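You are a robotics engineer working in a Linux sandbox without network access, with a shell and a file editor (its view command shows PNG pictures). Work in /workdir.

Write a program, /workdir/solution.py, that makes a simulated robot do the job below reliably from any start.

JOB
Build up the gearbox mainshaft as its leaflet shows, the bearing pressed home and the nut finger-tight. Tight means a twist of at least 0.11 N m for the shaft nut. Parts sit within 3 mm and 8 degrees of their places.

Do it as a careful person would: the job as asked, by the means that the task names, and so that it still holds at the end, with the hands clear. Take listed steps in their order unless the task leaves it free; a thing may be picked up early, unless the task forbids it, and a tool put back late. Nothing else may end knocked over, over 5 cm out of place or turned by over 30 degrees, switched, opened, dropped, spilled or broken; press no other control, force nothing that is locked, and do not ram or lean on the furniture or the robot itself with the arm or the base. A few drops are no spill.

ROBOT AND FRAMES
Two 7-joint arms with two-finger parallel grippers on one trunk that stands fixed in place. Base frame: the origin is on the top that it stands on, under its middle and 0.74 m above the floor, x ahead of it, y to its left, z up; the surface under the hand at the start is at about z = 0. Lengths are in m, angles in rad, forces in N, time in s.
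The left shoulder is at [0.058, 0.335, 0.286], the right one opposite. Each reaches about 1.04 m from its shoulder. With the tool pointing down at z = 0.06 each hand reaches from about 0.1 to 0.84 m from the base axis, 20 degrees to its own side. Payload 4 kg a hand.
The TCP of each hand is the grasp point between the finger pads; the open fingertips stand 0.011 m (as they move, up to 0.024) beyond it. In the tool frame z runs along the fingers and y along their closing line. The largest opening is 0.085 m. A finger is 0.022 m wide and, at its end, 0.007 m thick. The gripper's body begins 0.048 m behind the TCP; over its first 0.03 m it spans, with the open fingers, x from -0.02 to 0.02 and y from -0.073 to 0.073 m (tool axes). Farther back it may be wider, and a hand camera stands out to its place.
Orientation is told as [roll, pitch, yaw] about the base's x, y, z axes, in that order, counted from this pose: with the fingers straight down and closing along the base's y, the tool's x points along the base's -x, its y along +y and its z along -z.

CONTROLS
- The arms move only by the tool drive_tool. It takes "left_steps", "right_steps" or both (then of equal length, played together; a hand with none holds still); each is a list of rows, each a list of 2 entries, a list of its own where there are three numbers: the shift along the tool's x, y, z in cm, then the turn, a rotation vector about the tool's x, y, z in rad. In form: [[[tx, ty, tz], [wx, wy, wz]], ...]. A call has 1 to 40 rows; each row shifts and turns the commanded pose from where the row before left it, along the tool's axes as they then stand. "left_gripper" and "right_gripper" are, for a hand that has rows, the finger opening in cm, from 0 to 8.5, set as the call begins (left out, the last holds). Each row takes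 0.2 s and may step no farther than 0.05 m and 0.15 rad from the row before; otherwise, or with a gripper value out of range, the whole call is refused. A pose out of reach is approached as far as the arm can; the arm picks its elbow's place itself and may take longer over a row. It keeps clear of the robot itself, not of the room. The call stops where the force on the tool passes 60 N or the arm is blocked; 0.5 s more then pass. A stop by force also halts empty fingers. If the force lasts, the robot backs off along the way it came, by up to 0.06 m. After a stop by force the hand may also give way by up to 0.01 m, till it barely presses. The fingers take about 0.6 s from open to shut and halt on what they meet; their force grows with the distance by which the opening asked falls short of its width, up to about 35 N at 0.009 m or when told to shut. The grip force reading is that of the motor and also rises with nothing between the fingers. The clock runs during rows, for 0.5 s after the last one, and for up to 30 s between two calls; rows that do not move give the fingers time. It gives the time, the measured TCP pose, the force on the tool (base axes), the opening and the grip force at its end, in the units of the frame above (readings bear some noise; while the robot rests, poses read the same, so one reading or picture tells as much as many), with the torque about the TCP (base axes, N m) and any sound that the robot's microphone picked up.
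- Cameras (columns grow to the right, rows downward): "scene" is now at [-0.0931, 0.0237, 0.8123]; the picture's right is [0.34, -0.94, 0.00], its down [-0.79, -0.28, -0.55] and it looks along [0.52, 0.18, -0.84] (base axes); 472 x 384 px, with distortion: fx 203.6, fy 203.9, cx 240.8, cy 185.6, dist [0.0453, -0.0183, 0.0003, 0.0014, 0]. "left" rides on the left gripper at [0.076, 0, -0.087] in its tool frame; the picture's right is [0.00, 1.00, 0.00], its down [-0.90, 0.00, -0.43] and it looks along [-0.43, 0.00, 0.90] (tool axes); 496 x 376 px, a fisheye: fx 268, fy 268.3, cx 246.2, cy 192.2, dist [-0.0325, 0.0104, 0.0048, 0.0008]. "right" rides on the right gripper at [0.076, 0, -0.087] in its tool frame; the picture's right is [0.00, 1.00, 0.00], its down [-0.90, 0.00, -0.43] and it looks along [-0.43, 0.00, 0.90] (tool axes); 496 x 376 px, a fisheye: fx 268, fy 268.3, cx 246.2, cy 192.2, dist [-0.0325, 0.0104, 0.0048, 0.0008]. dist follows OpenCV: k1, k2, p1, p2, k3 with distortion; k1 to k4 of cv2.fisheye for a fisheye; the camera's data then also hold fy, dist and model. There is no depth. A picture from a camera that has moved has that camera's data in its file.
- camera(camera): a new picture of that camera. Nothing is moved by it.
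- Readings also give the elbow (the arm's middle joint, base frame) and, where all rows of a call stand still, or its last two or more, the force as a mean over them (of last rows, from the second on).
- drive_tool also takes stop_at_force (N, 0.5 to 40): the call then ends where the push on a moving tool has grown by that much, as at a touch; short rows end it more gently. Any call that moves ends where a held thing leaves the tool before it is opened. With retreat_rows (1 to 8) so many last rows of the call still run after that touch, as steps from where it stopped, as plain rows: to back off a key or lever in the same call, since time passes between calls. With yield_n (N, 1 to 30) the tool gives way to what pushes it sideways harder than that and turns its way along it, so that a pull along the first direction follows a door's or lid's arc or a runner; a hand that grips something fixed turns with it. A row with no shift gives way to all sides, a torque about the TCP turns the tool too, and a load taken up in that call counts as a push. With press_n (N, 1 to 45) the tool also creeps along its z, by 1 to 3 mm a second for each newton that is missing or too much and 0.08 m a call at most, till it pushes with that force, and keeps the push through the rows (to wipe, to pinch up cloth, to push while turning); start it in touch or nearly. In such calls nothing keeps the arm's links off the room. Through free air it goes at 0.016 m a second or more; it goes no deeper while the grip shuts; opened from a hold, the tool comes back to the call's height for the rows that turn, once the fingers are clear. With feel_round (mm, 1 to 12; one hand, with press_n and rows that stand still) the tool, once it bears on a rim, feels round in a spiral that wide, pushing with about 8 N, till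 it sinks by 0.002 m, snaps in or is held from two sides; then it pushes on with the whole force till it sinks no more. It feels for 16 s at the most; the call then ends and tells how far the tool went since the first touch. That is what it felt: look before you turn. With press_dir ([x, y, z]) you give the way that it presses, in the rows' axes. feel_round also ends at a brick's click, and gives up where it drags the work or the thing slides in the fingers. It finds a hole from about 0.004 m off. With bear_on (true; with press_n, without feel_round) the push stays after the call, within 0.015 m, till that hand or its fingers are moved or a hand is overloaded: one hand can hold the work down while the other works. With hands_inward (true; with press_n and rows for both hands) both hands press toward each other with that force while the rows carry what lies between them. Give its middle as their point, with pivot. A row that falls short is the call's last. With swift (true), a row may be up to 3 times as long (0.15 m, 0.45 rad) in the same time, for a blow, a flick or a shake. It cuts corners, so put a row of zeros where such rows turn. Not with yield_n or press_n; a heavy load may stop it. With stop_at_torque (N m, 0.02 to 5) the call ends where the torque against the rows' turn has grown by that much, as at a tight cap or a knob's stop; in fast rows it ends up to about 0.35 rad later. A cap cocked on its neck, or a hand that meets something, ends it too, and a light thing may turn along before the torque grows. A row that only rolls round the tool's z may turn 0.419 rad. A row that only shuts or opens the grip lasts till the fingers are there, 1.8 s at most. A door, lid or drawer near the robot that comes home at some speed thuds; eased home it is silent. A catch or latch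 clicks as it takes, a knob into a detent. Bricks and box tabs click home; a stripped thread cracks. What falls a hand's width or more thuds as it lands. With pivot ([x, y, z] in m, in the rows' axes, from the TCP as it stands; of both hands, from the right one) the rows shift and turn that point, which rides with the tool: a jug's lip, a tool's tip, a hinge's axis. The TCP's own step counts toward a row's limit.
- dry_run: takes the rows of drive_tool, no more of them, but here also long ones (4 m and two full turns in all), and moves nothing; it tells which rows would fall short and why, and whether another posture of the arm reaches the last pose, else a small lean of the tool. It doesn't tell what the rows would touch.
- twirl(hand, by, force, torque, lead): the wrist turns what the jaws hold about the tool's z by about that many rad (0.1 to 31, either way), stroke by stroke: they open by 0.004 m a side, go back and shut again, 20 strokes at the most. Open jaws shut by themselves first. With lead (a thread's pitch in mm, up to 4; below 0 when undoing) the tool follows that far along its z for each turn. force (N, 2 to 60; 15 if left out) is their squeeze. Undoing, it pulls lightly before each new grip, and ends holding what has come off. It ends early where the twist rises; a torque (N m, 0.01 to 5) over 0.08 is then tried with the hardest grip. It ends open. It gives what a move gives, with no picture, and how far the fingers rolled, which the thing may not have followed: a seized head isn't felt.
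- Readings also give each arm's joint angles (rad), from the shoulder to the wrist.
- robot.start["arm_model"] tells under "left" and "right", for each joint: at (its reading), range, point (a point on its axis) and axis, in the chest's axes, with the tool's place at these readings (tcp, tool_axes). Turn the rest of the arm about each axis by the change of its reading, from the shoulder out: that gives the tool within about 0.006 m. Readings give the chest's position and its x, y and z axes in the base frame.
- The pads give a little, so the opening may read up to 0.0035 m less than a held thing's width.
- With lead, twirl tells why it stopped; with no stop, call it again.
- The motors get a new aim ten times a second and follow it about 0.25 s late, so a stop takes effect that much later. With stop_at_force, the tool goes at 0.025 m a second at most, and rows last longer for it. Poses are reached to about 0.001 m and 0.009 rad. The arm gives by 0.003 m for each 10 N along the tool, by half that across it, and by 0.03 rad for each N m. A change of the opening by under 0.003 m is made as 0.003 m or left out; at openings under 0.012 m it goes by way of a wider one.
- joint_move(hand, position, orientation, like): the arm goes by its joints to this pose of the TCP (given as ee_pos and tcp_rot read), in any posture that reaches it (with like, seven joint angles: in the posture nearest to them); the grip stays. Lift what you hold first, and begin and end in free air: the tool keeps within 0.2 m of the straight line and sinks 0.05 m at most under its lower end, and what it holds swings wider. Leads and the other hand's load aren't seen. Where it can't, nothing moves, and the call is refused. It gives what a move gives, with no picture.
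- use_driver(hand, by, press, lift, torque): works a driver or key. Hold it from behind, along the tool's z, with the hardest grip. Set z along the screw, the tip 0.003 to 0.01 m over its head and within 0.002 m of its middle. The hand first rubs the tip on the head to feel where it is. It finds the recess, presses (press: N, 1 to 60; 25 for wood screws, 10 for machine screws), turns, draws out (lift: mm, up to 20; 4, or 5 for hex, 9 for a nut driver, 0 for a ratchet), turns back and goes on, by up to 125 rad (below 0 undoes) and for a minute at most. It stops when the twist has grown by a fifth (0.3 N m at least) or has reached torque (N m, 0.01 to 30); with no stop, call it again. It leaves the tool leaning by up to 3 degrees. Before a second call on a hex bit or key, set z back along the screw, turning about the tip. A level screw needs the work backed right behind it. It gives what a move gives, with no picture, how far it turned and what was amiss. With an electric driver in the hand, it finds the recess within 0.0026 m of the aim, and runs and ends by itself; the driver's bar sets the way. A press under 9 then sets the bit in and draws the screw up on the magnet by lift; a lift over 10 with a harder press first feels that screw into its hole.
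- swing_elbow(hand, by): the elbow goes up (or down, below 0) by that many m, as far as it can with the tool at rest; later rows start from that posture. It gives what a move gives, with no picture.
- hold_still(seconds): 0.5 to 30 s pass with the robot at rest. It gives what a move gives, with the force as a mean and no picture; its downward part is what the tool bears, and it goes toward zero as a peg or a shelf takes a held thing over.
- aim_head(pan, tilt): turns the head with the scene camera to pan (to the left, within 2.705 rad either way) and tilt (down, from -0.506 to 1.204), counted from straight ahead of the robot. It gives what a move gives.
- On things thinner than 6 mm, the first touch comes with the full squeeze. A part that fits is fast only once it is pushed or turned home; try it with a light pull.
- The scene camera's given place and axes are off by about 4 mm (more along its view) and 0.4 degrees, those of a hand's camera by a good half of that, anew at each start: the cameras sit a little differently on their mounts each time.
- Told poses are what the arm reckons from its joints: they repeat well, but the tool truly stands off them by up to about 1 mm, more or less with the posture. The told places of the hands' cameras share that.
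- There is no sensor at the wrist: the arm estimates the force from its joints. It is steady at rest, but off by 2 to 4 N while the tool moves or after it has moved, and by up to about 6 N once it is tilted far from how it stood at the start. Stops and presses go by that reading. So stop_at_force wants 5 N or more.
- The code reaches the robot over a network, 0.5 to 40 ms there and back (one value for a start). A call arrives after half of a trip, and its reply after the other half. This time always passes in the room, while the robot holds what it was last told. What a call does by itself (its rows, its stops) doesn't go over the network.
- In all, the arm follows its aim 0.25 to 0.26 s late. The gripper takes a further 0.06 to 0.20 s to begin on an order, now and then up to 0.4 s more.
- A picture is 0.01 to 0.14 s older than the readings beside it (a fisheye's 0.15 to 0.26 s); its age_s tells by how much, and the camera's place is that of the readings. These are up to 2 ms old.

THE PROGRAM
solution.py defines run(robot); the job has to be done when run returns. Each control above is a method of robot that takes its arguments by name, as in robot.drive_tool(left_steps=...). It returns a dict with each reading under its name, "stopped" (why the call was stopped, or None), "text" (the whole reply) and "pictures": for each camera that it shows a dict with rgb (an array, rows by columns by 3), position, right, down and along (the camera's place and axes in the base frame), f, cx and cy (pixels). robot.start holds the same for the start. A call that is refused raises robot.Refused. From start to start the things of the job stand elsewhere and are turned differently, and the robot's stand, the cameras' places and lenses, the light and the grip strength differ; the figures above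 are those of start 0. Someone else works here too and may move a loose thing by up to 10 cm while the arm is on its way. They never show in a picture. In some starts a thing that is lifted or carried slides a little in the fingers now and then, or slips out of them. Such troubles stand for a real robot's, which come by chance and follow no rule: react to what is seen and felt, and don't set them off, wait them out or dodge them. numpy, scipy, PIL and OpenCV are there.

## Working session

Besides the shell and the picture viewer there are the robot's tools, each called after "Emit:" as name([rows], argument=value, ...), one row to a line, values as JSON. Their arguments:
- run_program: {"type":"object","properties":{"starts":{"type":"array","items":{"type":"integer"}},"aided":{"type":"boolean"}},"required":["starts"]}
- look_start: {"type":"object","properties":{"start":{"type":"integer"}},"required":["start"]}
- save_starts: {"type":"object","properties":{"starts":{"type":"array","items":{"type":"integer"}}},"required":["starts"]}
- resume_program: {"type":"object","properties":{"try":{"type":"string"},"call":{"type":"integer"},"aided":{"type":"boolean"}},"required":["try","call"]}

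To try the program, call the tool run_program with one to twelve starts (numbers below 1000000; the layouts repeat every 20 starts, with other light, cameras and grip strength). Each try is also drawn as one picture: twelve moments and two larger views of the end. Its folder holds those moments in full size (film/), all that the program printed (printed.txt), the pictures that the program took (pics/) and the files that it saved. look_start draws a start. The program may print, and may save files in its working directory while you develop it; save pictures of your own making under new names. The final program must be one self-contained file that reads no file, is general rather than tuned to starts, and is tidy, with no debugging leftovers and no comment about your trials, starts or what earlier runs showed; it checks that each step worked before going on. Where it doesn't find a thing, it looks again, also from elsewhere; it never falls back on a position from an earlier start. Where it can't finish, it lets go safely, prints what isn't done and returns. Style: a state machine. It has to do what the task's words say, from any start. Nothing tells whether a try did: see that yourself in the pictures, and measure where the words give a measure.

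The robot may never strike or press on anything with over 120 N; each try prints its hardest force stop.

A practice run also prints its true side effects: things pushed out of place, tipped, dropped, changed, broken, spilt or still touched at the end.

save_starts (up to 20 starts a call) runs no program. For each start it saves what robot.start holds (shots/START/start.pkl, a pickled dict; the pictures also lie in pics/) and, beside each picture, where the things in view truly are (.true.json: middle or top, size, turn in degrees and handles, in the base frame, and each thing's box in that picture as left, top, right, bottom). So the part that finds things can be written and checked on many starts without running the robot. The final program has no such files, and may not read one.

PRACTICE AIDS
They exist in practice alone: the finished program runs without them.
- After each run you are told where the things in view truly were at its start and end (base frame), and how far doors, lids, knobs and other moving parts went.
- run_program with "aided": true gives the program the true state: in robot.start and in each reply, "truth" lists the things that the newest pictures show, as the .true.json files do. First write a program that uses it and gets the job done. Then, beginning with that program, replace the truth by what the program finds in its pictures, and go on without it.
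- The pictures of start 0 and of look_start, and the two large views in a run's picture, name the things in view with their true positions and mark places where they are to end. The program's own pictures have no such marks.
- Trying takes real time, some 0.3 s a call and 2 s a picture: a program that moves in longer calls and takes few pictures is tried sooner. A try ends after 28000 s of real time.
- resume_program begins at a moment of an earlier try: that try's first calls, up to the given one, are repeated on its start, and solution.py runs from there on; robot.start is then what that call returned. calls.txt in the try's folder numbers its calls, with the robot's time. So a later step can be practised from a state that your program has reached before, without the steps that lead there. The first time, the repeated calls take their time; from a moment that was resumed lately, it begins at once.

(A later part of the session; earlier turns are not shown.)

```bash
cd /workdir/dev; cat p6_job.py
```

```text
STEPS = ((COLLAR, 0.058), (BUSH, 0.064), (GOLDEN, 0.064), (COLLAR, 0.079), (DOUBLE, 0.085), (COLLAR, 0.119),
         (BUSH, 0.125), (BLACK, 0.125), (SMALL, 0.140), (COLLAR, 0.154), (BEARING, 0.162), (SLEEVE, 0.173), (NUT, 0.183))
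MOST_SETBACKS, MOST_PLANS = 24, 60


class Job:
    """The state machine: each state is a method that does one thing, checks it and returns the next state."""

    def __init__(self, robot):
        self.robot = robot
        self.arms = [Arm(robot, "left"), Arm(robot, "right")]
        self.arm, self.step, self.setbacks, self.surveys = self.arms[0], 0, 0, 0
        self.mat = self.bench = self.known = self.shaft = self.spline_turn = self.heading = None
        self.part = self.grasp = self.hold = self.width = self.hangs_at = None
        self.candidates, self.doubted, self.felt_home, self.handled = {}, [], False, False

    @property
    def kind(self):
        return STEPS[self.step][0]

    @property
    def seat(self):
        return STEPS[self.step][1]

    def run(self):
        state = self.find_mat
        while state:
            note(self, state)  #DBG
            try:
                state = state()
            except self.robot.Refused as refusal:
                state = self.setback(f"a move was refused: {refusal}", self.set_down if self.hold else self.survey)

    def setback(self, why, state):
        """Counts a thing that went wrong in this step and names the state that tries again."""
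        print(f"{self.kind.name}: {why}")
        say("SETBACK", why)  #DBG
        self.setbacks += 1
        return state if self.setbacks <= MOST_SETBACKS else self.give_up

    def park(self, arm):
        """Takes an arm out of the way, and into a plain posture."""
        place = arm.within_reach(np.array([0.28, self.mat[1] + 0.6 * arm.sign, 0.38]), 0.33, 0.56)
        axes = tool_axes(arm.polar(place, tool_axes(0.0))[0])
        for height in (0.33, CARRY_HEIGHT, 0.0):
            if np.linalg.norm(place - arm.position) > 0.02 and arm.position[2] + height > CARRY_HEIGHT - 0.01:
                arm.drive(arm.route(place, axes, height))
        if arm.wound_up() and arm.position[2] > 0.3:
            say("unwind", arm.side, arm.position, arm.joints)  #DBG
            arm.unwind(place, axes)
            say("unwound", arm.position, arm.joints, arm.reply["stopped"])  #DBG

    def use(self, arm):
        if arm is not self.arm:
            self.park(self.arm)
            self.arm = arm

    def travel(self, clearance, position, axes, **options):
        return self.arm.drive(clearance.route(self.arm, position, axes) + [(position, axes)], **options)

    def first_playable(self, clearance, plans):
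        """The first of the plans (an arm, the poses it is to pass, anything else) that its arm can play."""
        failed = []
        for plan in plans:
            arm, poses = plan[:2]
            position, axes = poses[-1]
            if any(arm is other and np.linalg.norm(position - p) < 0.02 and np.linalg.norm(axes - a) < 0.33
                   for other, p, a in failed) or not all(arm.reaches(*pose) for pose in poses):
                continue
            self.use(arm)
            playable = arm.can_play(clearance.route(arm, *poses[0]) + poses[1:])
            if not playable and arm.wound_up():
                self.park(arm)
                playable = arm.can_play(clearance.route(arm, *poses[0]) + poses[1:])
            if playable:
                if failed: say("tried", len(failed))  #DBG
                return plan
            failed.append((arm, position, axes))
            if len(failed) == MOST_PLANS:
                break
        say("none playable", len(failed))  #DBG
        return None

    # Finding things

    def find_mat(self):
        for pan in (0.35, 0.35, -0.2, 0.9):
            self.robot.aim_head(pan=pan, tilt=1.05)
            picture = self.robot.camera(camera="scene")["pictures"]["scene"]
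            view = View(picture, picture["position"], camera_axes(picture))
            cells = np.stack(np.meshgrid(np.arange(0.05, 0.7, 0.004), np.arange(-0.7, 0.9, 0.004), MAT_TOP), -1)[:, :, 0]
            red, green, blue = np.moveaxis(sample(view.rgb, view.project(cells)), -1, 0)
            patch = cells[largest_patch(cv2.morphologyEx(np.uint8((green > 1.2 * red) & (green > 1.05 * blue)),
                                                         cv2.MORPH_OPEN, disc(1)))]
            if len(patch) > 800:
                parked, self.mat = self.mat is not None, (patch.min(0) + patch.max(0)) / 2
                for arm in self.arms:
                    self.park(arm)
                if parked:
                    break
        return self.give_up if self.mat is None else self.survey

    def survey(self):
        """Pictures of the mat and its surroundings from above, from other places each time."""
        spread = (1.0, 1.3, 0.8, 1.55)[self.surveys % 4]
        self.surveys += 1
        views, toward_left = [], self.arm.sign < 0
        if self.bench:
            self.bench.views.clear()
        if self.arm.wound_up():
            self.park(self.arm)
        for column, across in enumerate(np.linspace(-0.33, 0.33, 4)[::1 if toward_left else -1]):
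            for ahead, tilt in ((-0.1, 0.0), (0.13, 0.3))[::-1 if column % 2 else 1]:
                place = np.r_[self.mat[:2] + (ahead, across * spread), 0.29]
                self.use(self.arms[int(place[1] < 0)])
                place, axes = self.arm.within_reach(place, 0.19 + 0.3 * tilt, 0.63), tool_axes(0.0, tilt)
                self.arm.drive(self.arm.route(place, axes, 0.29) + [(place, axes)], opening=WIDE_OPEN)
                views.append(self.arm.look())
        bench = Bench(views, self.known, self.handled)
        roundest = bench.cells.reshape(-1, 3)[np.argmax(bench.roundness(0.056) * bench.floors)]
        shaft, turn, match = max((find_stand(bench, guess) for guess in (roundest, self.shaft) if guess is not None),
                                 key=lambda fit: fit[2])
        say("stand", shaft, turn, match, bench.mat.centre, bench.mat.half)  #DBG
        if match < 0.25:
            return self.setback("the shaft's stand is not seen", self.survey)
        bench.add_plate(shaft, turn)
        self.bench, self.known, self.candidates = bench, self.known or bench, {}
        self.shaft, self.spline_turn = shaft, turn + np.pi / 2
        return self.choose

    def sight(self, views, place, reach):
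        """The part that is due as the views show it round a place, either way up."""
        kinds = (DOUBLE, UPTURNED) if self.kind is DOUBLE else (self.kind,)
        return max((Sighting(kind, views, self.bench, place, reach) for kind in kinds), key=lambda part: part.merit)

    def doubts(self, part):
        """How often what lies there has failed to be the part that is due."""
        return sum(np.linalg.norm((part.centre - place)[:2]) < 0.007 for place in self.doubted)

    def choose(self):
        """Takes the likeliest part of the kind that is due among those not looked at yet."""
        kind, bench = self.kind, self.bench
        if kind not in self.candidates:
            taken = [(self.shaft, 0.035)] + [(arm.shoulder, 0.075) for arm in self.arms]
            places = [place for place in bench.places(kind, 18)
                      if all(np.linalg.norm((place - middle)[:2]) > radius for middle, radius in taken)]
            seen = [self.sight(bench.views_of(place), place, 0.008) for place in places if bench.views_of(place)]
            self.candidates[kind] = sorted(seen, key=lambda part: part.promise - 0.2 * self.doubts(part))
            say("candidates", [(round(float(part.merit), 2), round(float(part.novelty), 1)) if part.novelty else round(float(part.promise), 2) for part in self.candidates[kind][::-1][:5]])  #DBG
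        if not self.candidates[kind]:
            return self.setback("not found", self.survey)
        self.part = self.candidates[kind].pop()
        return self.inspect

    def reject(self, why, outdated=False):
        """Turns to the next candidate; after a new survey if the last is outdated, and every few times."""
        self.doubted.append(self.part.centre)
        return self.setback(why, self.survey if outdated or len(self.doubted) % 3 == 2 else self.choose)

    def doubt(self, why):
        """Looks at the candidate anew, unless it has failed before."""
        if self.doubts(self.part):
            return self.reject(why)
        self.doubted.append(self.part.centre)
        return self.setback(why, self.inspect)

    def inspect(self):
        """Looks straight at the part's face from nearby, with the hand that is to take it."""
        part, grasp = self.part, self.plan_grasp(self.arms)
        if not grasp:
            return self.reject("out of reach")
        clearance, plans = Clearance(self.bench, self.shaft), []
        frame = rotation(swing(UP, part.axes[:, 2]) * min(1.0, 0.4 / (part.tilt + 1e-9)) * (not part.lying))
        for heading, tilt, distance in product(np.arange(24) * np.pi / 12, (0.0, 0.25, 0.5), (0.14, 0.17, 0.21, 0.27, 0.36)):
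            for lean in ((0.0, 0.0, 0.0), *ring(0.3, count=4)[1:]):
                axes = frame @ rotation(lean) @ tool_axes(heading, tilt)
                position = part.top + distance * (frame @ rotation(lean))[:, 2] - axes @ HAND_CAMERA
                effort = (40 * distance ** 2 + 4 * tilt + 8 * np.linalg.norm(lean)
                          + 0.2 * np.linalg.norm(axes - grasp.axes) + 9 * (axes[2, 2] > -0.6))
                plans.append((position, axes, effort))
        positions, axes, efforts = map(np.array, zip(*plans))
        costs = clearance.cost(positions, axes, WIDE_OPEN)
        plan = self.first_playable(clearance, ((self.arm, [(positions[i], axes[i])], i)
                                               for i in np.argsort(efforts + costs) if costs[i] < 5))
        if plan: say("from", positions[plan[2]], "cost", costs[plan[2]], "effort", efforts[plan[2]])  #DBG
        if not plan or not self.travel(clearance, *plan[1][0], opening=WIDE_OPEN):
            return self.reject("no way to look at it")
        view = self.arm.look()
        self.bench.carve(view)
        seen = self.sight([view], part.centre, 0.012)
        say("look", *against_truth(seen))  #DBG
        if seen.merit < seen.least - 0.04 * self.doubts(seen) or self.outmatched(seen):
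            gone = sample(view.ground, view.project(part.centre + ring(0.8 * self.kind.radius)))[:, 0].mean() > 0.7
            return self.reject("has been moved" if gone else "something else lies there", gone)
        self.part = seen
        return self.approach

    def outmatched(self, part):
        """Whether a part of about that size that is due later, lying flat, fits the pictures better."""
        later = {kind for kind, _ in STEPS[self.step:]} - {self.kind}
        rivals = (Sighting(kind, part.views, self.bench, part.centre, 0.004) for kind in later
                  if abs(kind.radius - self.kind.radius) < 0.0045)
        return any(rival.tilt < 0.25 and rival.merit > max(rival.least, part.merit) + 0.03 for rival in rivals)

    # Taking a part

    def works_over_shaft(self, arm):
        return np.linalg.norm((self.shaft - arm.shoulder)[:2]) < 0.6

    def plan_grasp(self, arms, steadiness=0.15):
        """The best way for one of the arms to take the part; steadiness weighs against turning the hand."""
        part, kind = self.part, self.part.kind
        clearance = Clearance(self.bench, self.shaft, part)
        options = grasp_options(part) + (grasp_options(part.flipped()) if part.lying else [])
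        positions, axes, costs = (np.array([option[i] for option in options]) for i in range(3))
        hovers = positions - 0.06 * axes[:, :, 2]
        costs += 0.1 * clearance.cost(positions, axes, kind.grip)
        for places, share in ((positions, 1.0), ((positions + hovers) / 2, 0.5), (hovers, 0.5)):
            costs += share * clearance.cost(places, axes, kind.opening)
        ranked = []
        for arm in arms:
            effort = 0.4 * (arm is not self.arm) + 2 * (not self.works_over_shaft(arm))
            effort += 20 * max(np.linalg.norm((part.centre - arm.shoulder)[:2]) - 0.6, 0.0)
            turning = steadiness * np.linalg.norm(axes - arm.axes, axis=(1, 2))
            ranked += [(cost, i, arm) for i, cost in enumerate(costs + effort + turning) if cost < BARRED]
        plan = self.first_playable(clearance, ((arm, [(hovers[i], axes[i]), (positions[i], axes[i])], i)
                                               for _, i, arm in sorted(ranked, key=lambda entry: entry[0])))
        if not plan:
            return None
        i = plan[2]
        say("grasp", self.arm.side, positions[i], "heading", round(split_axes(axes[i])[0], 2), "tilt", round(Hold.after_closing(options[i][3], positions[i], axes[i]).tilt, 2), "U" * (options[i][3].kind is UPTURNED), "lean", round(np.arccos(min(1, -axes[i][2, 2])), 2), "cost", round(costs[i], 1))  #DBG
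        return Grasp(positions[i], axes[i], hovers[i], options[i][3], clearance)

    def approach(self):
        """Hovers over the part, and measures it again from there."""
        arm, close_view, view = self.arm, self.part.views[0], None
        for steadiness in (0.15, 1.0, 3.0, 9.0):
            self.grasp = grasp = self.plan_grasp([arm], steadiness)
            if not grasp:
                return self.setback("out of this hand's reach", self.inspect)
            away, turn = np.linalg.norm(grasp.hover - arm.position), np.linalg.norm(grasp.axes - arm.axes)
            if view and away < 0.02 and turn < 0.4:
                return self.take
            line = arm.line(grasp.hover, grasp.axes) + [(grasp.hover, grasp.axes)]
            crowding = grasp.clearance.cost(*map(np.array, zip(*line)), arm.opening).max()
            if crowding < 1 and away < 0.15 and turn < 1.5 and arm.can_play(line):
                arrived = arm.drive(line, opening=self.kind.opening)
            else:
                arrived = self.travel(grasp.clearance, grasp.hover, grasp.axes, opening=self.kind.opening)
            if not arrived:
                return self.setback("the way to it is barred", self.inspect)
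            view = arm.look()
            seen = self.sight([close_view, view], self.part.centre, 0.005) if self.part.faces(view) else self.part
            say("hover", *against_truth(seen))  #DBG
            if seen.vanished(view):
                return self.doubt("is not as it was seen")
            self.part = seen
        return self.doubt("its pose stays unsure")

    def take(self):
        """Feels down to the part, grips it and lifts it."""
        arm, grasp, kind = self.arm, self.grasp, self.grasp.part.kind
        along = grasp.axes[:, 2]
        arm.move(grasp.position - 0.045 * along, grasp.axes, 0.015)
        arm.move(grasp.position - 0.022 * along, grasp.axes, 0.015)
        if arm.feel(grasp.position - 0.01 * along, grasp.axes):
            arm.feel(grasp.position, grasp.axes)
        if (grasp.position - arm.position) @ along > 0.003:
< truncated lines 269-275 >
...rm.opening
        if not kind.grip - 0.0035 < self.width < kind.grip + 0.003:
            say("closed", arm.opening)  #DBG
            arm.wait(opening=kind.opening)
            arm.move(grasp.hover, grasp.axes, 0.015)
            return self.doubt("the grip is not as wide as the part")
        self.known, self.handled = self.bench, True
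        self.bench.remove(self.part)
        self.hold = Hold.after_closing(grasp.part, arm.position, arm.axes)
        say("closed", arm.opening, "off", 1000 * (arm.position - grasp.position), "hold", 1000 * self.hold.top, round(self.hold.tilt, 3))  #DBG
        arm.move(arm.position + 0.008 * (UP if self.part.lying else self.part.axes[:, 2]), arm.axes, 0.004)
        arm.move(grasp.hover + 0.008 * UP, grasp.axes, 0.015)
        if self.slipped():
            return self.recover
        squarely = not self.part.tilt and abs(self.hold.tilt) < 0.1
        return self.aim if squarely and self.works_over_shaft(arm) else self.set_down

    def slipped(self):
        return self.arm.opening < self.width - 0.003

    def recover(self):
        """After a slip in free air: stands the part down if the fingers still have it, else looks for it."""
        self.arm.wait()
        self.width = self.arm.opening
        if self.width > 0.006:
            return self.setback("sits askew in the fingers", self.set_down)
        self.hold = None
        return self.setback("slipped out of the fingers", self.survey)

    def set_down(self):
        """Stands the held part on the mat, where it can be taken squarely."""
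        spot = self.stand_on_mat()
        if spot is None:
            return self.recover if self.slipped() else self.give_up
        self.part, self.setbacks = self.part.stood_at(spot), self.setbacks + 1
        return self.inspect if self.setbacks <= MOST_SETBACKS else self.give_up

    def stand_on_mat(self):
        """Puts the held part on the roomiest spot of the mat, and returns that spot."""
        arm, hold, bench, kind = self.arm, self.hold, self.bench, self.kind
        clearance = Clearance(bench, self.shaft)
        free = np.uint8((clearance.maps[..., 0] == 0) & (bench.floors == MAT_TOP))
        room = (cv2.distanceTransform(free, cv2.DIST_L2, 5) * bench.STEP)[::8, ::8].ravel()
        spots = bench.cells[::8, ::8].reshape(-1, 3)
        easy = np.any([np.abs(np.linalg.norm((spots - taker.shoulder)[:, :2], axis=1) - 0.43) < 0.17
                       for taker in self.arms if self.works_over_shaft(taker)], 0)
        worth = np.minimum(room, 0.06) - 0.03 * ~easy
        options = [(spots[i], *hold.resting(spots[i], heading), heading, worth[i])
                   for i in np.flatnonzero(room > kind.radius + 0.006) for heading in np.arange(12) * np.pi / 6]
        if not options:
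            return None
        spots, positions, axes, headings, worth = map(np.array, zip(*options))
        costs = clearance.cost(positions + 0.002 * UP, axes, kind.opening) - 100 * worth
        for lean in (-0.6, 0.6) if hold.kind is UPTURNED else ():
            regrasps = np.array([tool_axes(heading, lean) for heading in headings])
            costs += clearance.cost(spots + 0.06 * UP - 0.02 * regrasps[:, :, 2], regrasps, kind.opening)
            costs += [10 * (not arm.reaches(spot, a) or not arm.reaches(spot - 0.12 * a[:, 2], a))
                      for spot, a in zip(spots, regrasps)]
        costs += 0.1 * np.linalg.norm(axes - arm.axes, axis=(1, 2)) + np.linalg.norm(positions - arm.position, axis=1)
        plan = self.first_playable(clearance, ((arm, [(positions[i] + 0.04 * UP, axes[i]), (positions[i], axes[i])], spots[i])
                                               for i in np.argsort(costs)))
        if not plan:
            return None
        _, (above, (position, axes)), spot = plan
        say("set down", spot)  #DBG
        if not self.travel(clearance, *above) or self.slipped():
            return None
        if arm.feel(position + 0.01 * UP, axes):
            arm.feel(position - 0.008 * UP, axes)
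        arm.wait(opening=kind.opening)
        self.hold = None
        arm.move(arm.position - 0.06 * axes[:, 2], axes, 0.015)
        return spot

    # Putting it on the shaft

    def aim(self):
        """Measures the shaft's tip and the part in the hand from beside the shaft."""
        arm, clearance, plans = self.arm, Clearance(self.bench, self.shaft), []
        first = self.spline_turn - self.hold.turn if self.kind in SPLINED else 0.0
        for heading in first + np.arange(6) * np.pi / 3:
            axes = tool_axes(heading)
            poses = [(self.shaft + UP * 0.053 - axes[:, 0] * back, axes) for back in (0.076, 0.03)]
            poses += [(np.r_[self.shaft[:2], z], axes) for z in (0.24, LOWEST_OVER_SHAFT)]
            plans.append((arm, poses, heading))
        plan = self.first_playable(clearance, sorted(plans, key=lambda plan: abs(abs(arm.roll_at(*plan[1][2])) - 1.0)))
        if not plan:
            return self.setback("this hand can't reach the shaft", self.set_down)
        _, poses, self.heading = plan
        views = []
        for pose in poses[:2]:
            arrived = arm.move(*pose) if views else self.travel(clearance, *pose)
            if self.slipped():
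                return self.recover
            if not arrived:
                return self.setback("the way to the shaft is barred", self.aim)
            views.append(arm.look())
        tip, match = find_tip(views, self.shaft)
        say("tip", 1000 * (tip - true_shaft()), round(match, 2))  #DBG
        if match < 0.15:
            self.stand_on_mat()
            return self.give_up if self.hold else self.setback("the shaft's tip is not where it was", self.survey)
        hold, match = self.hold.remeasured(views)
        in_hand(self, hold, match)  #DBG
        if self.kind in SPLINED:
            self.heading -= hold.turn - self.hold.turn
        self.shaft, self.hold = tip, hold
        if abs(hold.tilt) > 0.15 or abs(hold.top[0]) > 0.006:
            return self.setback("has slid in the fingers", self.set_down)
        return self.thread

    def nudges(self):
        """Shifts and turns to try, the likeliest first."""
        turns = [(np.zeros(3), turn) for turn in (0.14, -0.14, 0.28, -0.28, 0.42, -0.42, 0.52) if self.kind in SPLINED]
        near, far = ([(shift, 0.0) for shift in ring(radius, count=6)[1:]] for radius in (0.0012, 0.0024))
        return [(np.zeros(3), 0.0)] + turns[:2] + near + turns[2:] + far

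    def pose_on_shaft(self, height, shift=0.0, turn=0.0):
        return self.hold.pose(self.shaft + shift + UP * (height - SHAFT_TOP), self.heading + turn)

    def thread(self):
        """Lowers the part over the shaft; where it catches, it is lifted, nudged and lowered again."""
        arm, hold, kind = self.arm, self.hold, self.kind
        rest = self.seat + {BEARING: 0.001, NUT: 0.009}.get(kind, 0.0)
        lowest = max(rest - 0.003, LOWEST_OVER_SHAFT - hold.foot[2])
        height, self.felt_home = SHAFT_TOP + 0.002, False
        for nudge in self.nudges():
            arm.move(*self.pose_on_shaft(height + 0.006, *nudge), 0.02)
            arm.move(*self.pose_on_shaft(height + 0.003, *nudge), 0.002)
            for stage in [z for z in (0.186, 0.166) if lowest + 0.006 < z < height] + [lowest]:
                if self.slipped() or not arm.feel(*self.pose_on_shaft(stage, *nudge)):
                    break
            if self.slipped():
                return self.setback("slipped out over the shaft", self.release)
            height = (arm.position + arm.axes @ hold.foot)[2] - self.shaft[2] + SHAFT_TOP
            say("foot at", round(1000 * height, 1), "of", round(1000 * max(rest, lowest), 1), "nudge", 1000 * nudge[0], nudge[1])  #DBG
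            if height < max(rest, lowest) + 0.0025:
                self.felt_home = True
                return self.tighten if kind is NUT else self.release
            arm.move(*self.pose_on_shaft(height + 0.004, *nudge), 0.002)
        arm.move(*self.pose_on_shaft(SHAFT_TOP + 0.015), 0.01)
        return self.setback("does not go on", self.set_down)

    def release(self):
        self.arm.wait(opening=self.kind.opening)
        self.hold = None
        return self.press if self.kind is BEARING and self.felt_home else self.check

    def over_shaft(self, height, heading):
        """The pose of the tool straight over the shaft, with the TCP at a height."""
        return self.shaft + UP * (height - SHAFT_TOP), tool_axes(heading)

    def come_over_shaft(self):
        """Brings the empty hand over the shaft's tip, unless it is there already."""
        if np.linalg.norm((self.arm.position - self.shaft)[:2]) > 0.01:
            self.travel(Clearance(self.bench, self.shaft), *self.over_shaft(0.24, self.heading), opening=self.kind.opening)

    def press(self):
        """Pushes the bearing home with a fingertip on either side of the shaft."""
        arm, top = self.arm, self.seat + BEARING.height + fingertip(PRESS_OPENING)
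        self.come_over_shaft()
        arm.move(*self.over_shaft(top + 0.012, self.heading), 0.01)
        arm.wait(opening=PRESS_OPENING)
        arm.move(*self.over_shaft(top + 0.007, self.heading), 0.002)
        arm.feel(*self.over_shaft(top - 0.004, self.heading))
        touch = arm.position[2]
        for force in (35, 45):
            arm.wait(10, press_n=force)
            say("pressed", force, "touch", round(1000 * (touch - top), 1), "sank", round(1000 * (touch - arm.position[2]), 2), "snap" in arm.reply["text"])  #DBG
            self.felt_home = "snap" in arm.reply["text"] or touch - arm.position[2] > 0.0009
            if self.felt_home:
                break
        arm.move(*self.over_shaft(top + 0.012, self.heading), 0.005, opening=PRESS_OPENING + 0.008)
        return self.check if self.felt_home else self.setback("does not go home", self.check)

    def tighten(self):
        """Runs the nut down until the twist rises, and tries that once more."""
        arm, turned, stops = self.arm, 0.0, 0
        seated = self.seat + NUT.height - NUT.bite + fingertip(NUT.grip)
        if self.hold:
            arm.wait(3, press_n=8, feel_round=3)
            say("felt round", round(1000 * (arm.position[2] - seated - self.shaft[2] + SHAFT_TOP), 1), arm.reply["stopped"])  #DBG
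        else:
            self.come_over_shaft()
            arm.move(*self.over_shaft(seated + self.hangs_at - self.seat, self.heading), 0.01)
        while stops < 2 and turned < 2 * NUT_TURN and arm.opening > NUT.grip / 2:
            rolled, stopped = arm.twirl(9)
            say("twirl", rolled, round(1000 * (arm.position[2] - seated - self.shaft[2] + SHAFT_TOP), 1), (1000 * (arm.position - self.shaft)[:2]).round(1), (arm.reply["stopped"] or "")[:50], true_nut(arm))  #DBG
            turned += max(rolled, 1.0)
            stops = stops * (rolled < 1.0) + stopped
            left = NUT_PITCH / 1000 * max(NUT_TURN - turned, 0.0) / (2 * np.pi)
            arm.move(*self.over_shaft(seated + left, split_axes(arm.axes)[0]), 0.004)
        arm.wait(opening=NUT.opening)
        self.hold, self.felt_home = None, stops == 2
        return self.check if self.felt_home else self.setback("does not come tight", self.check)

    def check(self):
        """Sees from the side at what height the part has come to rest on the shaft."""
        arm, kind, clearance, views = self.arm, self.kind, Clearance(self.bench, self.shaft), []
        heights = np.arange(self.seat - 0.002, SHAFT_TOP + 0.003, 0.001)
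        low, seated, hanging = heights < self.seat + 0.0035, 0.0, 0.0
        for turn in (0.0, 1.0, -1.0, 2.0, -2.0):
            axes = tool_axes(self.heading + turn)
            position = np.r_[self.shaft[:2], self.seat + kind.height + 0.06] + 0.07 * axes[:, 0]
            if seated > max(0.08 if self.felt_home else 0.2, hanging) or len(views) == 3:
                break
            if self.first_playable(clearance, [(arm, [(position, axes)])]):
                self.travel(clearance, position, axes, opening=WIDE_OPEN)
                views.append(arm.look())
                match = match_on_shaft(kind, views, self.shaft, heights, 0.001 * len(views))
                seat_log(self, heights, match, low)  #DBG
                seated, hanging, self.hangs_at = match[low].max(), match[~low].max(), heights[match.argmax()]
        if hanging > max(0.2, seated + 0.04):
            return self.setback("hangs above its place", self.tighten if kind is NUT else self.jog)
        if self.felt_home or seated > 0.2 and kind not in (BEARING, NUT):
            return self.next_step
        if seated > 0.2:
            return self.press if kind is BEARING else self.tighten
        return self.setback("is not on the shaft", self.survey)

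    def jog(self):
        """Squeezes a part that hangs on the shaft, which centres it, and turns it bit by bit until it drops."""
        arm, kind, clearance, plans = self.arm, self.kind, Clearance(self.bench, self.shaft), []
        middle = self.shaft + UP * (self.hangs_at + kind.height - kind.drums[0, 1:].mean() - SHAFT_TOP)
        reach = fingertip(kind.grip) - 0.005
        tilt = 0.0 if middle[2] + reach > LOWEST_OVER_SHAFT else 1.0
        for first in self.heading + np.arange(6) * np.pi / 3:
            turns = [tool_axes(first + turn, tilt) for turn in np.arange(11) * 0.11]
            plans.append((arm, [(middle - (reach + 0.07) * turns[0][:, 2], turns[0])]
                          + [(middle - reach * axes[:, 2], axes) for axes in turns]))
        plan = self.first_playable(clearance, plans)
        if not plan or not self.travel(clearance, *plan[1][0], opening=kind.opening):
            return self.give_up
        arm.feel(*plan[1][1])
        for pose in plan[1][2:]:
            arm.wait(opening=0.0)
            hangs = arm.opening > kind.grip - 0.0035
            if hangs:
                arm.move(*pose)
            arm.wait(opening=kind.opening)
            if not hangs:
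                break
        arm.move(arm.position - 0.07 * arm.axes[:, 2], arm.axes, 0.015)
        self.felt_home = False
        return self.check

    def next_step(self):
        self.step, self.setbacks, self.doubted, self.handled = self.step + 1, 0, [], False
        return self.choose if self.step < len(STEPS) else self.finish

    def finish(self):
        self.park(self.arm)
        print("The mainshaft is built up.")

    def give_up(self):
        """Puts down what the hand holds, clears the bench and tells what is left to do."""
        try:
            if self.hold:
                self.stand_on_mat()
            if self.mat is not None:
                self.park(self.arm)
        except self.robot.Refused as refusal:
            print(f"The hand could not be cleared: {refusal}")
        print("Not done: " + ", ".join(kind.name for kind, _ in STEPS[self.step:]))


def run(robot):
    try:  #DBG
        Job(robot).run()  #DBG
    finally:  #DBG
        dump()  #DBG
#FIN    Job(robot).run()
```

```bash
cd /workdir/dev; sed -n 258,282p p6_job.py; cat t_throw.py; cat dbg.py; cat zv.py
```

```text
        return self.doubt("its pose stays unsure")

    def take(self):
        """Feels down to the part, grips it and lifts it."""
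        arm, grasp, kind = self.arm, self.grasp, self.grasp.part.kind
        along = grasp.axes[:, 2]
        arm.move(grasp.position - 0.045 * along, grasp.axes, 0.015)
        arm.move(grasp.position - 0.022 * along, grasp.axes, 0.015)
        if arm.feel(grasp.position - 0.01 * along, grasp.axes):
            arm.feel(grasp.position, grasp.axes)
        if (grasp.position - arm.position) @ along > 0.003:
            for side in (-1, 1):
                tip = arm.position + arm.axes @ [0.0, side * (kind.opening / 2 + 0.004), fingertip(kind.opening)]
                self.bench.clutter[self.bench.around(tip, 0.008)] = 1.0
            arm.move(grasp.hover, grasp.axes, 0.015)
            return self.setback("a finger met something", self.inspect)
        arm.wait(opening=0.0)
        self.width = arm.opening
        if not kind.grip - 0.0035 < self.width < kind.grip + 0.003:
            say("closed", arm.opening)  #DBG
            arm.wait(opening=kind.opening)
            arm.move(grasp.hover, grasp.axes, 0.015)
            return self.doubt("the grip is not as wide as the part")
        self.known, self.handled = self.bench, True
        self.bench.remove(self.part)

_options = grasp_options
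MODE = {'lay': True}
def grasp_options(part):
    o = _options(part)
    if MODE['lay'] and not part.lying and part.kind is not UPTURNED:
        return [x for x in o if abs(Hold.after_closing(part, x[0], x[1]).tilt - 1.0) < 0.05] or o
    return o


class Odd(Job):
    """Lays parts on their sides, then sees whether they are recovered."""
    def __init__(self, robot):
        super().__init__(robot)
        self.rnd = np.random.default_rng(int(abs(robot.start['pictures']['scene']['f'] * 1e4)) % 100000)
        self.todo = [12, 4, 4, int(self.rnd.choice([11, 8, 1]))]; self.step = 12

    def aim(self):
        print('RECOVERED', self.kind.name, self.setbacks); spot = self.stand_on_mat(); MODE['lay'] = True
        if not self.todo: return self.finish
        same = self.todo[0] == self.step
        self.step, self.setbacks, self.doubted, self.handled = self.todo.pop(0), 0, [], False
        if spot is not None:
            near = self.bench.around(spot, self.part.kind.radius); self.bench.clutter[near] = 1; self.bench.heights[near] = 0.05
        if same and spot is not None:
            self.part = self.part.stood_at(spot); return self.inspect
        return self.choose

    def set_down(self):
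        arm, hold = self.arm, self.hold
        if not MODE['lay'] or abs(hold.tilt - 1.0) > 0.1 or hold.kind is UPTURNED or self.part.lying: return super().set_down()
        cl = Clearance(self.bench, self.shaft); plans = []
        for _ in range(600):
            spot = self.mat + np.r_[self.rnd.uniform(-0.16, 0.16), self.rnd.uniform(-0.3, 0.3), 0]; spot[2] = self.bench.floor(spot + ring(0.03)).max()
            if self.bench.under(cl.maps[..., 0], spot + np.vstack([ring(0.01), ring(hold.kind.radius + 0.004)])).max() > 0 or np.linalg.norm((spot - arm.shoulder)[:2]) < 0.15: continue
            ax = tool_axes(self.rnd.uniform(0, 6.28), hold.tilt - hold.kind.lying_tilt)
            p = spot + (hold.kind.radius + 0.001) * UP - ax @ (hold.top + hold.foot) / 2
            if cl.cost(p[None], ax[None], hold.kind.opening)[0] < 4: plans.append((arm, [(p + 0.04 * UP, ax), (p, ax)]))
        plan = self.first_playable(cl, plans)
        if not plan: return super().set_down()
        self.travel(cl, *plan[1][0]); arm.feel(*plan[1][1])
        arm.wait(4, opening=hold.kind.opening); self.hold = None; MODE['lay'] = False; self.setbacks = 0; self.doubted = []
        arm.move(arm.position - 0.07 * arm.axes[:, 2], arm.axes, 0.015)
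        arm.look(); t = nearest(self.kind.name, arm.position)
        print('THROWN', self.kind.name, t and (t['centre'], t['tilt'])); say('THROWN', t and (t['centre'], t['tilt']))
        return self.survey

    def finish(self):
        self.park(self.arm); print('test over')


def run(robot):
    try:
        Odd(robot).run()
    finally:
        dump()
import pickle, time, resource
np.set_printoptions(precision=3,suppress=True,linewidth=200)
LOG=[]; TRUTH=[None]; NOW={'state':'','step':0}; OUT=open('debug.txt','w'); T0=time.time(); JOB=[None]; HELD=[None]; PLACES={}
def say(*a): print('    ',*[np.round(x,3) if isinstance(x,(float,np.floating)) else (np.round(x,1) if isinstance(x,np.ndarray) and np.abs(x).max()>0.9 else x) for x in a],file=OUT,flush=True)
def note(job,state):
    JOB[0]=job; NOW.update(state=state.__name__,step=job.step); print(f"[{job.step} {STEPS[min(job.step,12)][0].name}] {state.__name__} t={max(a.reply['t'] for a in job.arms):.0f} real={time.time()-T0:.0f} pic={len(LOG)} mem={resource.getrusage(0).ru_maxrss>>10}",file=OUT,flush=True)
def record(arm,reply):
    TRUTH[0]=reply.get('truth'); pic=dict(reply['pictures'][arm.side]); pic['rgb']=cv2.imencode('.png',np.asarray(pic['rgb']))[1]
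    LOG.append(dict(NOW,cam=arm.side,pic=pic,truth=TRUTH[0],tcp=(arm.position,arm.axes,arm.opening),eye=arm.eye))
def heard(arm):
    r=arm.reply; extra=[l[:200] for l in r['text'].split('\n') if 'heard' in l or 'reach' in l]
    if extra or (r['stopped'] and "row's line" not in r['text']): say('!',arm.position,(r['stopped'] or '')[:160],extra)
    if r.get('truth'): TRUTH[0]=r['truth']
    h=JOB[0].hold; t=h and arm is JOB[0].arm and nearest(h.kind.name,arm.position)
    if not t: HELD[0]=None; return
    now=np.r_[1000*arm.axes.T@(np.array(t['centre'])-arm.position),t['tilt']-np.degrees(np.arccos(min(1,-arm.axes[2,2])))]
    if HELD[0] is not None and (np.linalg.norm((now-HELD[0])[:3])>2.2 or abs(now[3]-HELD[0][3])>4): say('SLID',HELD[0],'->',now,'at',arm.position,'gap',arm.opening); HELD[0]=now
    if HELD[0] is None: HELD[0]=now
def nearest(name,p):
    T=[t for t in TRUTH[0] or [] if t['name']==name]
    return min(T,key=lambda t:np.linalg.norm(np.array(t['centre'])-p)) if T else None
def against_truth(S):
    LOG[-1]['sight']=(S.kind.name,S.values,S.merit); t=nearest(S.kind.name,S.centre)
    return ['merit',round(S.merit,2),S.centre,'tilt',round(np.degrees(S.tilt))]+(['err',(1000*(S.centre-t['centre'])).round(1),'true tilt',t['tilt']] if t else [])
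def true_shaft():
    t=nearest('gearbox mainshaft',np.zeros(3)); return np.r_[t['centre'][:2],0.196] if t else np.zeros(3)
def true_nut(arm):
    TRUTH[0]=arm.reply.get('truth'); t=nearest('shaft nut',arm.position); return t and (t['foot_top_z'][0],t['yaw'])
def in_hand(job,new,match):
    h=job.hold; a=job.arm; LOG[-1]['hold']=(h.kind.name,h.top,h.tilt,h.turn); t=nearest(h.kind.name,a.position)
    say('hand',round(match,2),'change',(1000*(new.top-h.top)).round(1),np.degrees([new.tilt-h.tilt,new.turn-h.turn]).round(1),*(['true-new',(1000*(a.axes.T@(np.array(t['centre'])-a.position)-(new.top+new.foot)/2)).round(1),'tilt',t['tilt']] if t else []))
def seat_log(job,heights,match,seated):
    LOG[-1]['shaft']=job.shaft; k,z=STEPS[job.step]; t=nearest(k.name,np.r_[job.shaft[:2],z])
    say('seat',*[f'{match[m].max():.2f}@{1000*(heights[m][match[m].argmax()]-z):+.0f}' for m in (seated,~seated)],*(['TRUE foot',t['foot_top_z'][0],'OK' if abs(t['foot_top_z'][0]-z)<0.0025 else 'WRONG',t['centre'],t['tilt']] if t else []))
def dump(): pickle.dump(LOG,open('log.pkl','wb'))

def dry_log(text,poses):
    ok='fall short' not in text
    if not ok: DRY.write(f"{NOW} {poses[-1][0]} h={split_axes(poses[-1][1])[0]:.2f} lean={split_axes(poses[-1][1])[1]} n={len(poses)} {text[:400]!r}\n"); DRY.flush()
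    return ok
DRY=open('dry.txt','w')

from dsx import *
exec(src('p2_kinds','p4_find'))
KN={k.name:k for k in KINDS}
def draw(v,k,values,half=0.04,n=260,c=None):
    top=values[:3]; uv=v.project(top if c is None else c); r=half/np.linalg.norm(top-v.origin)*268; z=n/2/r
    M=np.array([[z,0,n/2-z*uv[0]],[0,z,n/2-z*uv[1]]]); im=cv2.warpAffine(v.rgb,M,(n,n),flags=cv2.INTER_CUBIC)
    im=np.clip(im*min(2,150/im.mean()),0,255).astype(np.uint8)
    if k:
        for p in v.project(top+k.outline.lines[0]@pose_axes(values[3:]).T)[::2]:
            q=(M@np.r_[p,1]).round().astype(int); cv2.circle(im,(int(q[0]),int(q[1])),0,(255,0,255),-1)
    return im
def vw(e): P,T,_=e['tcp']; return View(e['pic'],P+T@e['eye'],T@HAND_CAMERA_AXES,(P,T))
def bench_of(V,known=None,shaft=None):
    B=Bench(V,known)
    l=B.cells.reshape(-1,3)[np.argmax(B.roundness(0.056)*B.floor(B.cells))] if not known else known.plate.centre
    tip,turn,m=find_stand(B,l); B.add_plate(tip,turn); B.tip,B.match=tip,m
    return B
def cached_bench(d,L):
    f=f'/tmp/bench_{d}.pkl'
    if not os.path.exists(f):
        B=bench_of([vw(e) for e in L if e['state'] in('survey0','survey')][:8]); B.views=[]; B.cells=B.cells.astype(np.float32); pickle.dump(B,open(f,'wb'))
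    return pickle.load(open(f,'rb'))
KN['double sliding gearU']=UPTURNED
```

```bash
cd /workdir/runs/031_start180; ls; ls film pics | head -40; grep -v SLID debug.txt | cut -c1-210 | grep -n -i "double" | head -5; cat printed.txt | tail -40
```

```text
calls.txt
debug.txt
dry.txt
film
film.png
log.pkl
pics
printed.txt
solution.py
film:
00_0s.png
01_27s.png
02_55s.png
03_94s.png
04_141s.png
05_205s.png
06_269s.png
07_403s.png
08_573s.png
09_786s.png
10_878s.png
11_1022s.png

pics:
000_left.json
000_left.png
000_right.json
000_right.png
000_scene.json
000_scene.png
002_scene.json
002_scene.png
007_scene.json
007_scene.png
009_left.json
009_left.png
012_left.json
012_left.png
014_left.json
014_left.png
017_left.json
017_left.png
019_left.json
019_left.png
022_left.json
022_left.png
026_right.json
026_right.png
029_right.json
86:[4 double sliding gear] choose t=312 real=266 pic=38 mem=376
88:[4 double sliding gear] inspect t=312 real=302 pic=38 mem=376
94:[4 double sliding gear] choose t=343 real=313 pic=39 mem=376
95:[4 double sliding gear] inspect t=343 real=313 pic=39 mem=376
99:[4 double sliding gear] approach t=358 real=323 pic=40 mem=376
THROWN shaft nut ([0.347, -0.012, 0.023], 90)
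RECOVERED shaft nut 1
THROWN shaft nut ([0.291, 0.113, 0.023], 90)
RECOVERED shaft nut 1
double sliding gear: something else lies there
THROWN double sliding gear ([0.303, -0.048, 0.023], 104)
double sliding gear: slipped out of the fingers
double sliding gear: the grip is not as wide as the part
double sliding gear: a finger met something
double sliding gear: something else lies there
double sliding gear: something else lies there
double sliding gear: something else lies there
double sliding gear: something else lies there
double sliding gear: something else lies there
double sliding gear: something else lies there
RECOVERED double sliding gear 10
double sliding gear: sits askew in the fingers
THROWN double sliding gear ([0.322, 0.432, 0.029], 0)
RECOVERED double sliding gear 0
seal sleeve: something else lies there
THROWN seal sleeve ([0.245, -0.035, 0.005], 180)
RECOVERED seal sleeve 0
test over
```

```bash
cd /workdir/runs/031_start180; sed -n 86,230p debug.txt | cut -c1-230
```

```text
[12 shaft nut] approach t=291 real=250 pic=37 mem=376
     grasp left [0.291 0.076 0.039] heading 0.54 tilt 0.0  lean 0.0 cost 2.3
     hover merit 0.61 [0.291 0.076 0.016] tilt 0 err [ 0.1  0.2 -2.3] true tilt 0
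     grasp left [0.291 0.076 0.038] heading 0.52 tilt 0.0  lean 0.0 cost 2.3
[12 shaft nut] take t=294 real=253 pic=38 mem=376
     closed 0.022 off [-0.078  0.02   0.093] hold [ 0.1  0.  17.1] -0.0
[12 shaft nut] aim t=303 real=258 pic=38 mem=376
     set down [0.292 0.077 0.012]
[4 double sliding gear] choose t=312 real=266 pic=38 mem=376
     candidates [0.14, 0.14, 0.0, -0.03, -0.06]
[4 double sliding gear] inspect t=312 real=302 pic=38 mem=376
     tried 1
     grasp left [0.386 0.079 0.053] heading -2.06 tilt 1.0  lean 1.0 cost 9.1
     from [0.417 0.131 0.097] cost 0.0 effort 1.055
     look merit 0.2 [0.381 0.061 0.028] tilt 0 err [ 135.8 -250.7   -0.6] true tilt 0
     SETBACK something else lies there
[4 double sliding gear] choose t=343 real=313 pic=39 mem=376
[4 double sliding gear] inspect t=343 real=313 pic=39 mem=376
     grasp right [0.242 0.298 0.055] heading 1.35 tilt 1.0  lean 1.0 cost 8.4
     from [0.226 0.24  0.099] cost 0.0 effort 1.055
     look merit 0.43 [0.244 0.311 0.029] tilt 0 err [-1.2 -0.9 -0.2] true tilt 0
[4 double sliding gear] approach t=358 real=323 pic=40 mem=376
     grasp right [0.24  0.296 0.054] heading 1.34 tilt 1.0  lean 1.0 cost 8.4
     hover merit 0.26 [0.244 0.311 0.028] tilt 0 err [-0.9 -1.  -0.5] true tilt 0
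     grasp right [0.241 0.296 0.054] heading 1.34 tilt 1.0  lean 1.0 cost 8.4
[4 double sliding gear] take t=363 real=328 pic=41 mem=376
     closed 0.04 off [-0.428  0.124  0.31 ] hold [ 0.7  0.  17.3] 1.005
[4 double sliding gear] set_down t=374 real=333 pic=41 mem=376
     SLID [-12.5   0.6  26.7 -57.5] -> [-12.3   0.7  27.2  54.8] at [ 0.29  -0.023  0.087] gap 0.04
     SLID [-12.3   0.7  27.2  54.8] -> [  0.6 -14.1  33.4  57.3] at [ 0.29  -0.024  0.046] gap 0.063
     THROWN ([0.303, -0.048, 0.023], 104)
[4 double sliding gear] survey t=386 real=341 pic=42 mem=376
     stand [0.366 0.251 0.196] -0.006 0.543 [0.356 0.252 0.   ] [0.141 0.27 ]
[4 double sliding gear] choose t=416 real=366 pic=50 mem=379
     candidates [(0.2, 1.0), (-0.2, 0.9), (-0.06, 0.5), (-0.09, 0.5), 0.08]
[4 double sliding gear] inspect t=416 real=383 pic=50 mem=379
     grasp left [ 0.285 -0.039  0.037] heading 2.76 tilt 1.2  lean 0.61 cost 19.5
     from [ 0.361 -0.06   0.074] cost 0.0 effort 0.956
     look merit 0.24 [ 0.302 -0.042  0.024] tilt 104 err [-1.2  5.5  0.6] true tilt 104
[4 double sliding gear] approach t=441 real=398 pic=51 mem=379
     grasp left [ 0.285 -0.039  0.037] heading 2.91 tilt 1.4  lean 0.41 cost 24.5
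     hover merit 0.24 [ 0.302 -0.042  0.024] tilt 104 err [-1.2  5.5  0.6] true tilt 104
     grasp left [ 0.285 -0.039  0.037] heading 2.91 tilt 1.4  lean 0.41 cost 24.5
[4 double sliding gear] take t=447 real=402 pic=52 mem=379
     closed 0.041 off [0.6 0.3 1.3] hold [ 8.  -0.  17.6] 1.397
[4 double sliding gear] set_down t=456 real=407 pic=52 mem=379
     set down [0.34  0.141 0.012]
     ! [ 0.262 -0.034  0.24 ] stopped in row 4 (left hand): the held thing left the tool; the commanded pose is now the measured one ['heard: thud']
     SLID [-12.9  -1.2  23.1  80.2] -> [ 20.5 -81.4 227.6  81.2] at [ 0.262 -0.034  0.24 ] gap 0.0
[4 double sliding gear] recover t=458 real=408 pic=52 mem=379
     SLID [ 20.5 -81.4 227.6  81.2] -> [ 49.7 -55.5 214.8  81.2] at [ 0.262 -0.034  0.241] gap 0.0
     SETBACK slipped out of the fingers
[4 double sliding gear] survey t=459 real=409 pic=52 mem=379
     stand [0.365 0.252 0.196] 0.017 0.495 [0.356 0.25  0.   ] [0.141 0.27 ]
[4 double sliding gear] choose t=488 real=439 pic=60 mem=390
     candidates [(0.0, 1.0), 0.15, (-0.06, 0.5), (-0.08, 0.5), 0.11]
[4 double sliding gear] inspect t=488 real=467 pic=60 mem=390
     grasp right [ 0.33  -0.169  0.038] heading 3.01 tilt -1.0 U lean 0.58 cost 25.6
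     from [ 0.299 -0.103  0.201] cost 0.0 effort 3.354
     look merit 0.09 [ 0.315 -0.184  0.024] tilt 105 err [ 34.3 -92.   -0.3] true tilt 105
[4 double sliding gear] approach t=517 real=478 pic=61 mem=390
     grasp right [ 0.326 -0.176  0.038] heading 0.63 tilt 1.6  lean 0.23 cost 10.9
     hover merit 0.09 [ 0.315 -0.184  0.024] tilt 105 err [ 34.3 -92.   -0.3] true tilt 105
     grasp right [ 0.326 -0.176  0.038] heading 0.63 tilt 1.6  lean 0.23 cost 10.9
[4 double sliding gear] take t=524 real=481 pic=62 mem=390
     closed 0.019
     SETBACK the grip is not as wide as the part
[4 double sliding gear] inspect t=532 real=485 pic=62 mem=390
     grasp left [ 0.332 -0.172  0.036] heading -2.52 tilt -1.2  lean 0.63 cost 8.6
     from [ 0.367 -0.109  0.142] cost 0.0 effort 1.972
     look merit 0.02 [ 0.304 -0.194  0.023] tilt 104 err [  22.9 -101.9   -0.6] true tilt 105
[4 double sliding gear] approach t=544 real=495 pic=63 mem=390
     grasp left [ 0.301 -0.182  0.042] heading -1.74 tilt -1.2 U lean 0.28 cost 22.5
     hover merit 0.02 [ 0.304 -0.194  0.023] tilt 104 err [  22.9 -101.9   -0.6] true tilt 105
     grasp left [ 0.301 -0.182  0.042] heading -1.74 tilt -1.2 U lean 0.28 cost 22.5
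[4 double sliding gear] take t=547 real=498 pic=64 mem=390
     SETBACK a finger met something
[4 double sliding gear] inspect t=554 real=500 pic=64 mem=390
     grasp left [ 0.305 -0.179  0.041] heading 1.48 tilt 1.0 U lean 0.33 cost 23.2
     from [ 0.249 -0.264  0.142] cost 0.0 effort 1.975
     look merit -0.06 [ 0.306 -0.196  0.025] tilt 111 err [  25.5 -104.     0.6] true tilt 105
     SETBACK something else lies there
[4 double sliding gear] survey t=561 real=506 pic=65 mem=390
     stand [0.366 0.254 0.196] -0.002 0.581 [0.355 0.252 0.   ] [0.14 0.27]
[4 double sliding gear] choose t=594 real=532 pic=73 mem=403
     candidates [(0.0, 1.0), (0.01, 0.4), (-0.04, 0.5), (-0.08, 0.5), 0.09]
[4 double sliding gear] inspect t=594 real=562 pic=73 mem=403
     tried 2
     grasp left [ 0.274 -0.23   0.041] heading -2.27 tilt -1.4 U lean 0.52 cost 23.0
     from [ 0.214 -0.202  0.072] cost 0.05 effort 1.182
     look merit -0.02 [ 0.28  -0.229  0.024] tilt 105 err [  -1.  -137.4   -0.2] true tilt 105
     SETBACK something else lies there
[4 double sliding gear] choose t=633 real=578 pic=74 mem=404
[4 double sliding gear] inspect t=633 real=578 pic=74 mem=404
     grasp left [0.383 0.306 0.067] heading 1.68 tilt 0.8 U lean 0.57 cost 23.4
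     from [0.395 0.349 0.13 ] cost 0.7 effort 1.721
     look merit -0.03 [0.391 0.278 0.052] tilt 104 err [109.8 370.4  28.4] true tilt 105
     SETBACK something else lies there
[4 double sliding gear] choose t=641 real=588 pic=75 mem=404
[4 double sliding gear] inspect t=641 real=588 pic=75 mem=404
     grasp left [0.39  0.211 0.065] heading -1.29 tilt 1.2  lean 0.67 cost 30.7
     from [0.32  0.196 0.132] cost 0.1 effort 1.574
     look merit -0.08 [0.393 0.233 0.052] tilt 104 err [111.5 325.2  28.1] true tilt 105
     SETBACK something else lies there
[4 double sliding gear] survey t=648 real=594 pic=76 mem=404
     stand [0.365 0.252 0.196] 0.008 0.529 [0.357 0.251 0.   ] [0.269 0.14 ]
[4 double sliding gear] choose t=675 real=616 pic=84 mem=408
     candidates [(-0.01, 0.5), (0.06, 1.0), 0.16, (-0.06, 0.5), 0.13]
[4 double sliding gear] inspect t=675 real=655 pic=84 mem=408
     grasp left [0.346 0.29  0.067] heading 1.63 tilt 1.0 U lean 0.58 cost 29.7
     from [0.335 0.183 0.13 ] cost 0.0 effort 1.318
     look merit -0.06 [0.346 0.276 0.052] tilt 104 err [ 64.7 367.7  28.4] true tilt 105
     SETBACK something else lies there
[4 double sliding gear] choose t=710 real=668 pic=85 mem=408
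[4 double sliding gear] inspect t=710 real=668 pic=85 mem=408
     grasp left [ 0.319 -0.182  0.038] heading -3.07 tilt -1.6  lean 0.56 cost 14.4
     from [ 0.322 -0.115  0.104] cost 0.05 effort 1.559
     look merit -0.07 [ 0.3   -0.199  0.024] tilt 103 err [  19.  -106.9    0.1] true tilt 105
     SETBACK something else lies there
[4 double sliding gear] choose t=719 real=676 pic=86 mem=408
[4 double sliding gear] inspect t=719 real=676 pic=86 mem=408
     grasp left [ 0.273 -0.105  0.036] heading -2.18 tilt 1.4  lean 0.41 cost 8.3
     from [ 0.311 -0.039  0.071] cost 0.0 effort 0.901
     look merit 0.19 [ 0.282 -0.092  0.021] tilt 104 err [ 0.5 -0.4 -2.9] true tilt 105
[4 double sliding gear] approach t=724 real=683 pic=87 mem=408
     grasp left [ 0.272 -0.106  0.035] heading -2.17 tilt 1.4  lean 0.41 cost 8.6
     hover merit 0.19 [ 0.282 -0.092  0.021] tilt 104 err [ 0.5 -0.4 -2.9] true tilt 105
     grasp left [ 0.272 -0.106  0.035] heading -2.17 tilt 1.4  lean 0.41 cost 8.6
[4 double sliding gear] take t=730 real=686 pic=88 mem=408
     closed 0.042 off [0.522 0.183 0.299] hold [ 7.4  0.  16.7] 1.4
[4 double sliding gear] set_down t=739 real=691 pic=88 mem=408
     set down [0.34  0.141 0.012]
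     SLID [-11.    0.5  17.8  81.6] -> [-11.    1.1  17.6 -33.1] at [0.333 0.131 0.091] gap 0.042
     SLID [-11.    1.1  17.6 -33.1] -> [-19.5   0.5  14.  -57.4] at [0.335 0.131 0.053] gap 0.063
[4 double sliding gear] inspect t=753 real=701 pic=88 mem=408
     grasp left [0.34  0.141 0.055] heading 0.52 tilt 0.0  lean 0.0 cost 1.2
     from [0.274 0.103 0.099] cost 0.0 effort 0.784
     look merit 0.43 [0.336 0.132 0.029] tilt 0 err [ 0.1  0.5 -0.4] true tilt 0
[4 double sliding gear] approach t=758 real=706 pic=89 mem=408
     grasp left [0.336 0.132 0.055] heading 0.61 tilt 0.0  lean 0.0 cost 1.2
     hover merit 0.32 [0.336 0.133 0.029] tilt 0 err [ 0.1  0.5 -0.2] true tilt 0
     grasp left [0.336 0.133 0.055] heading 0.61 tilt 0.0  lean 0.0 cost 1.2
[4 double sliding gear] take t=761 real=710 pic=90 mem=408
     closed 0.042 off [ 0.55  -0.339 -0.025] hold [-0.3 -0.   9.3] 0.0
[4 double sliding gear] aim t=771 real=715 pic=90 mem=408
```

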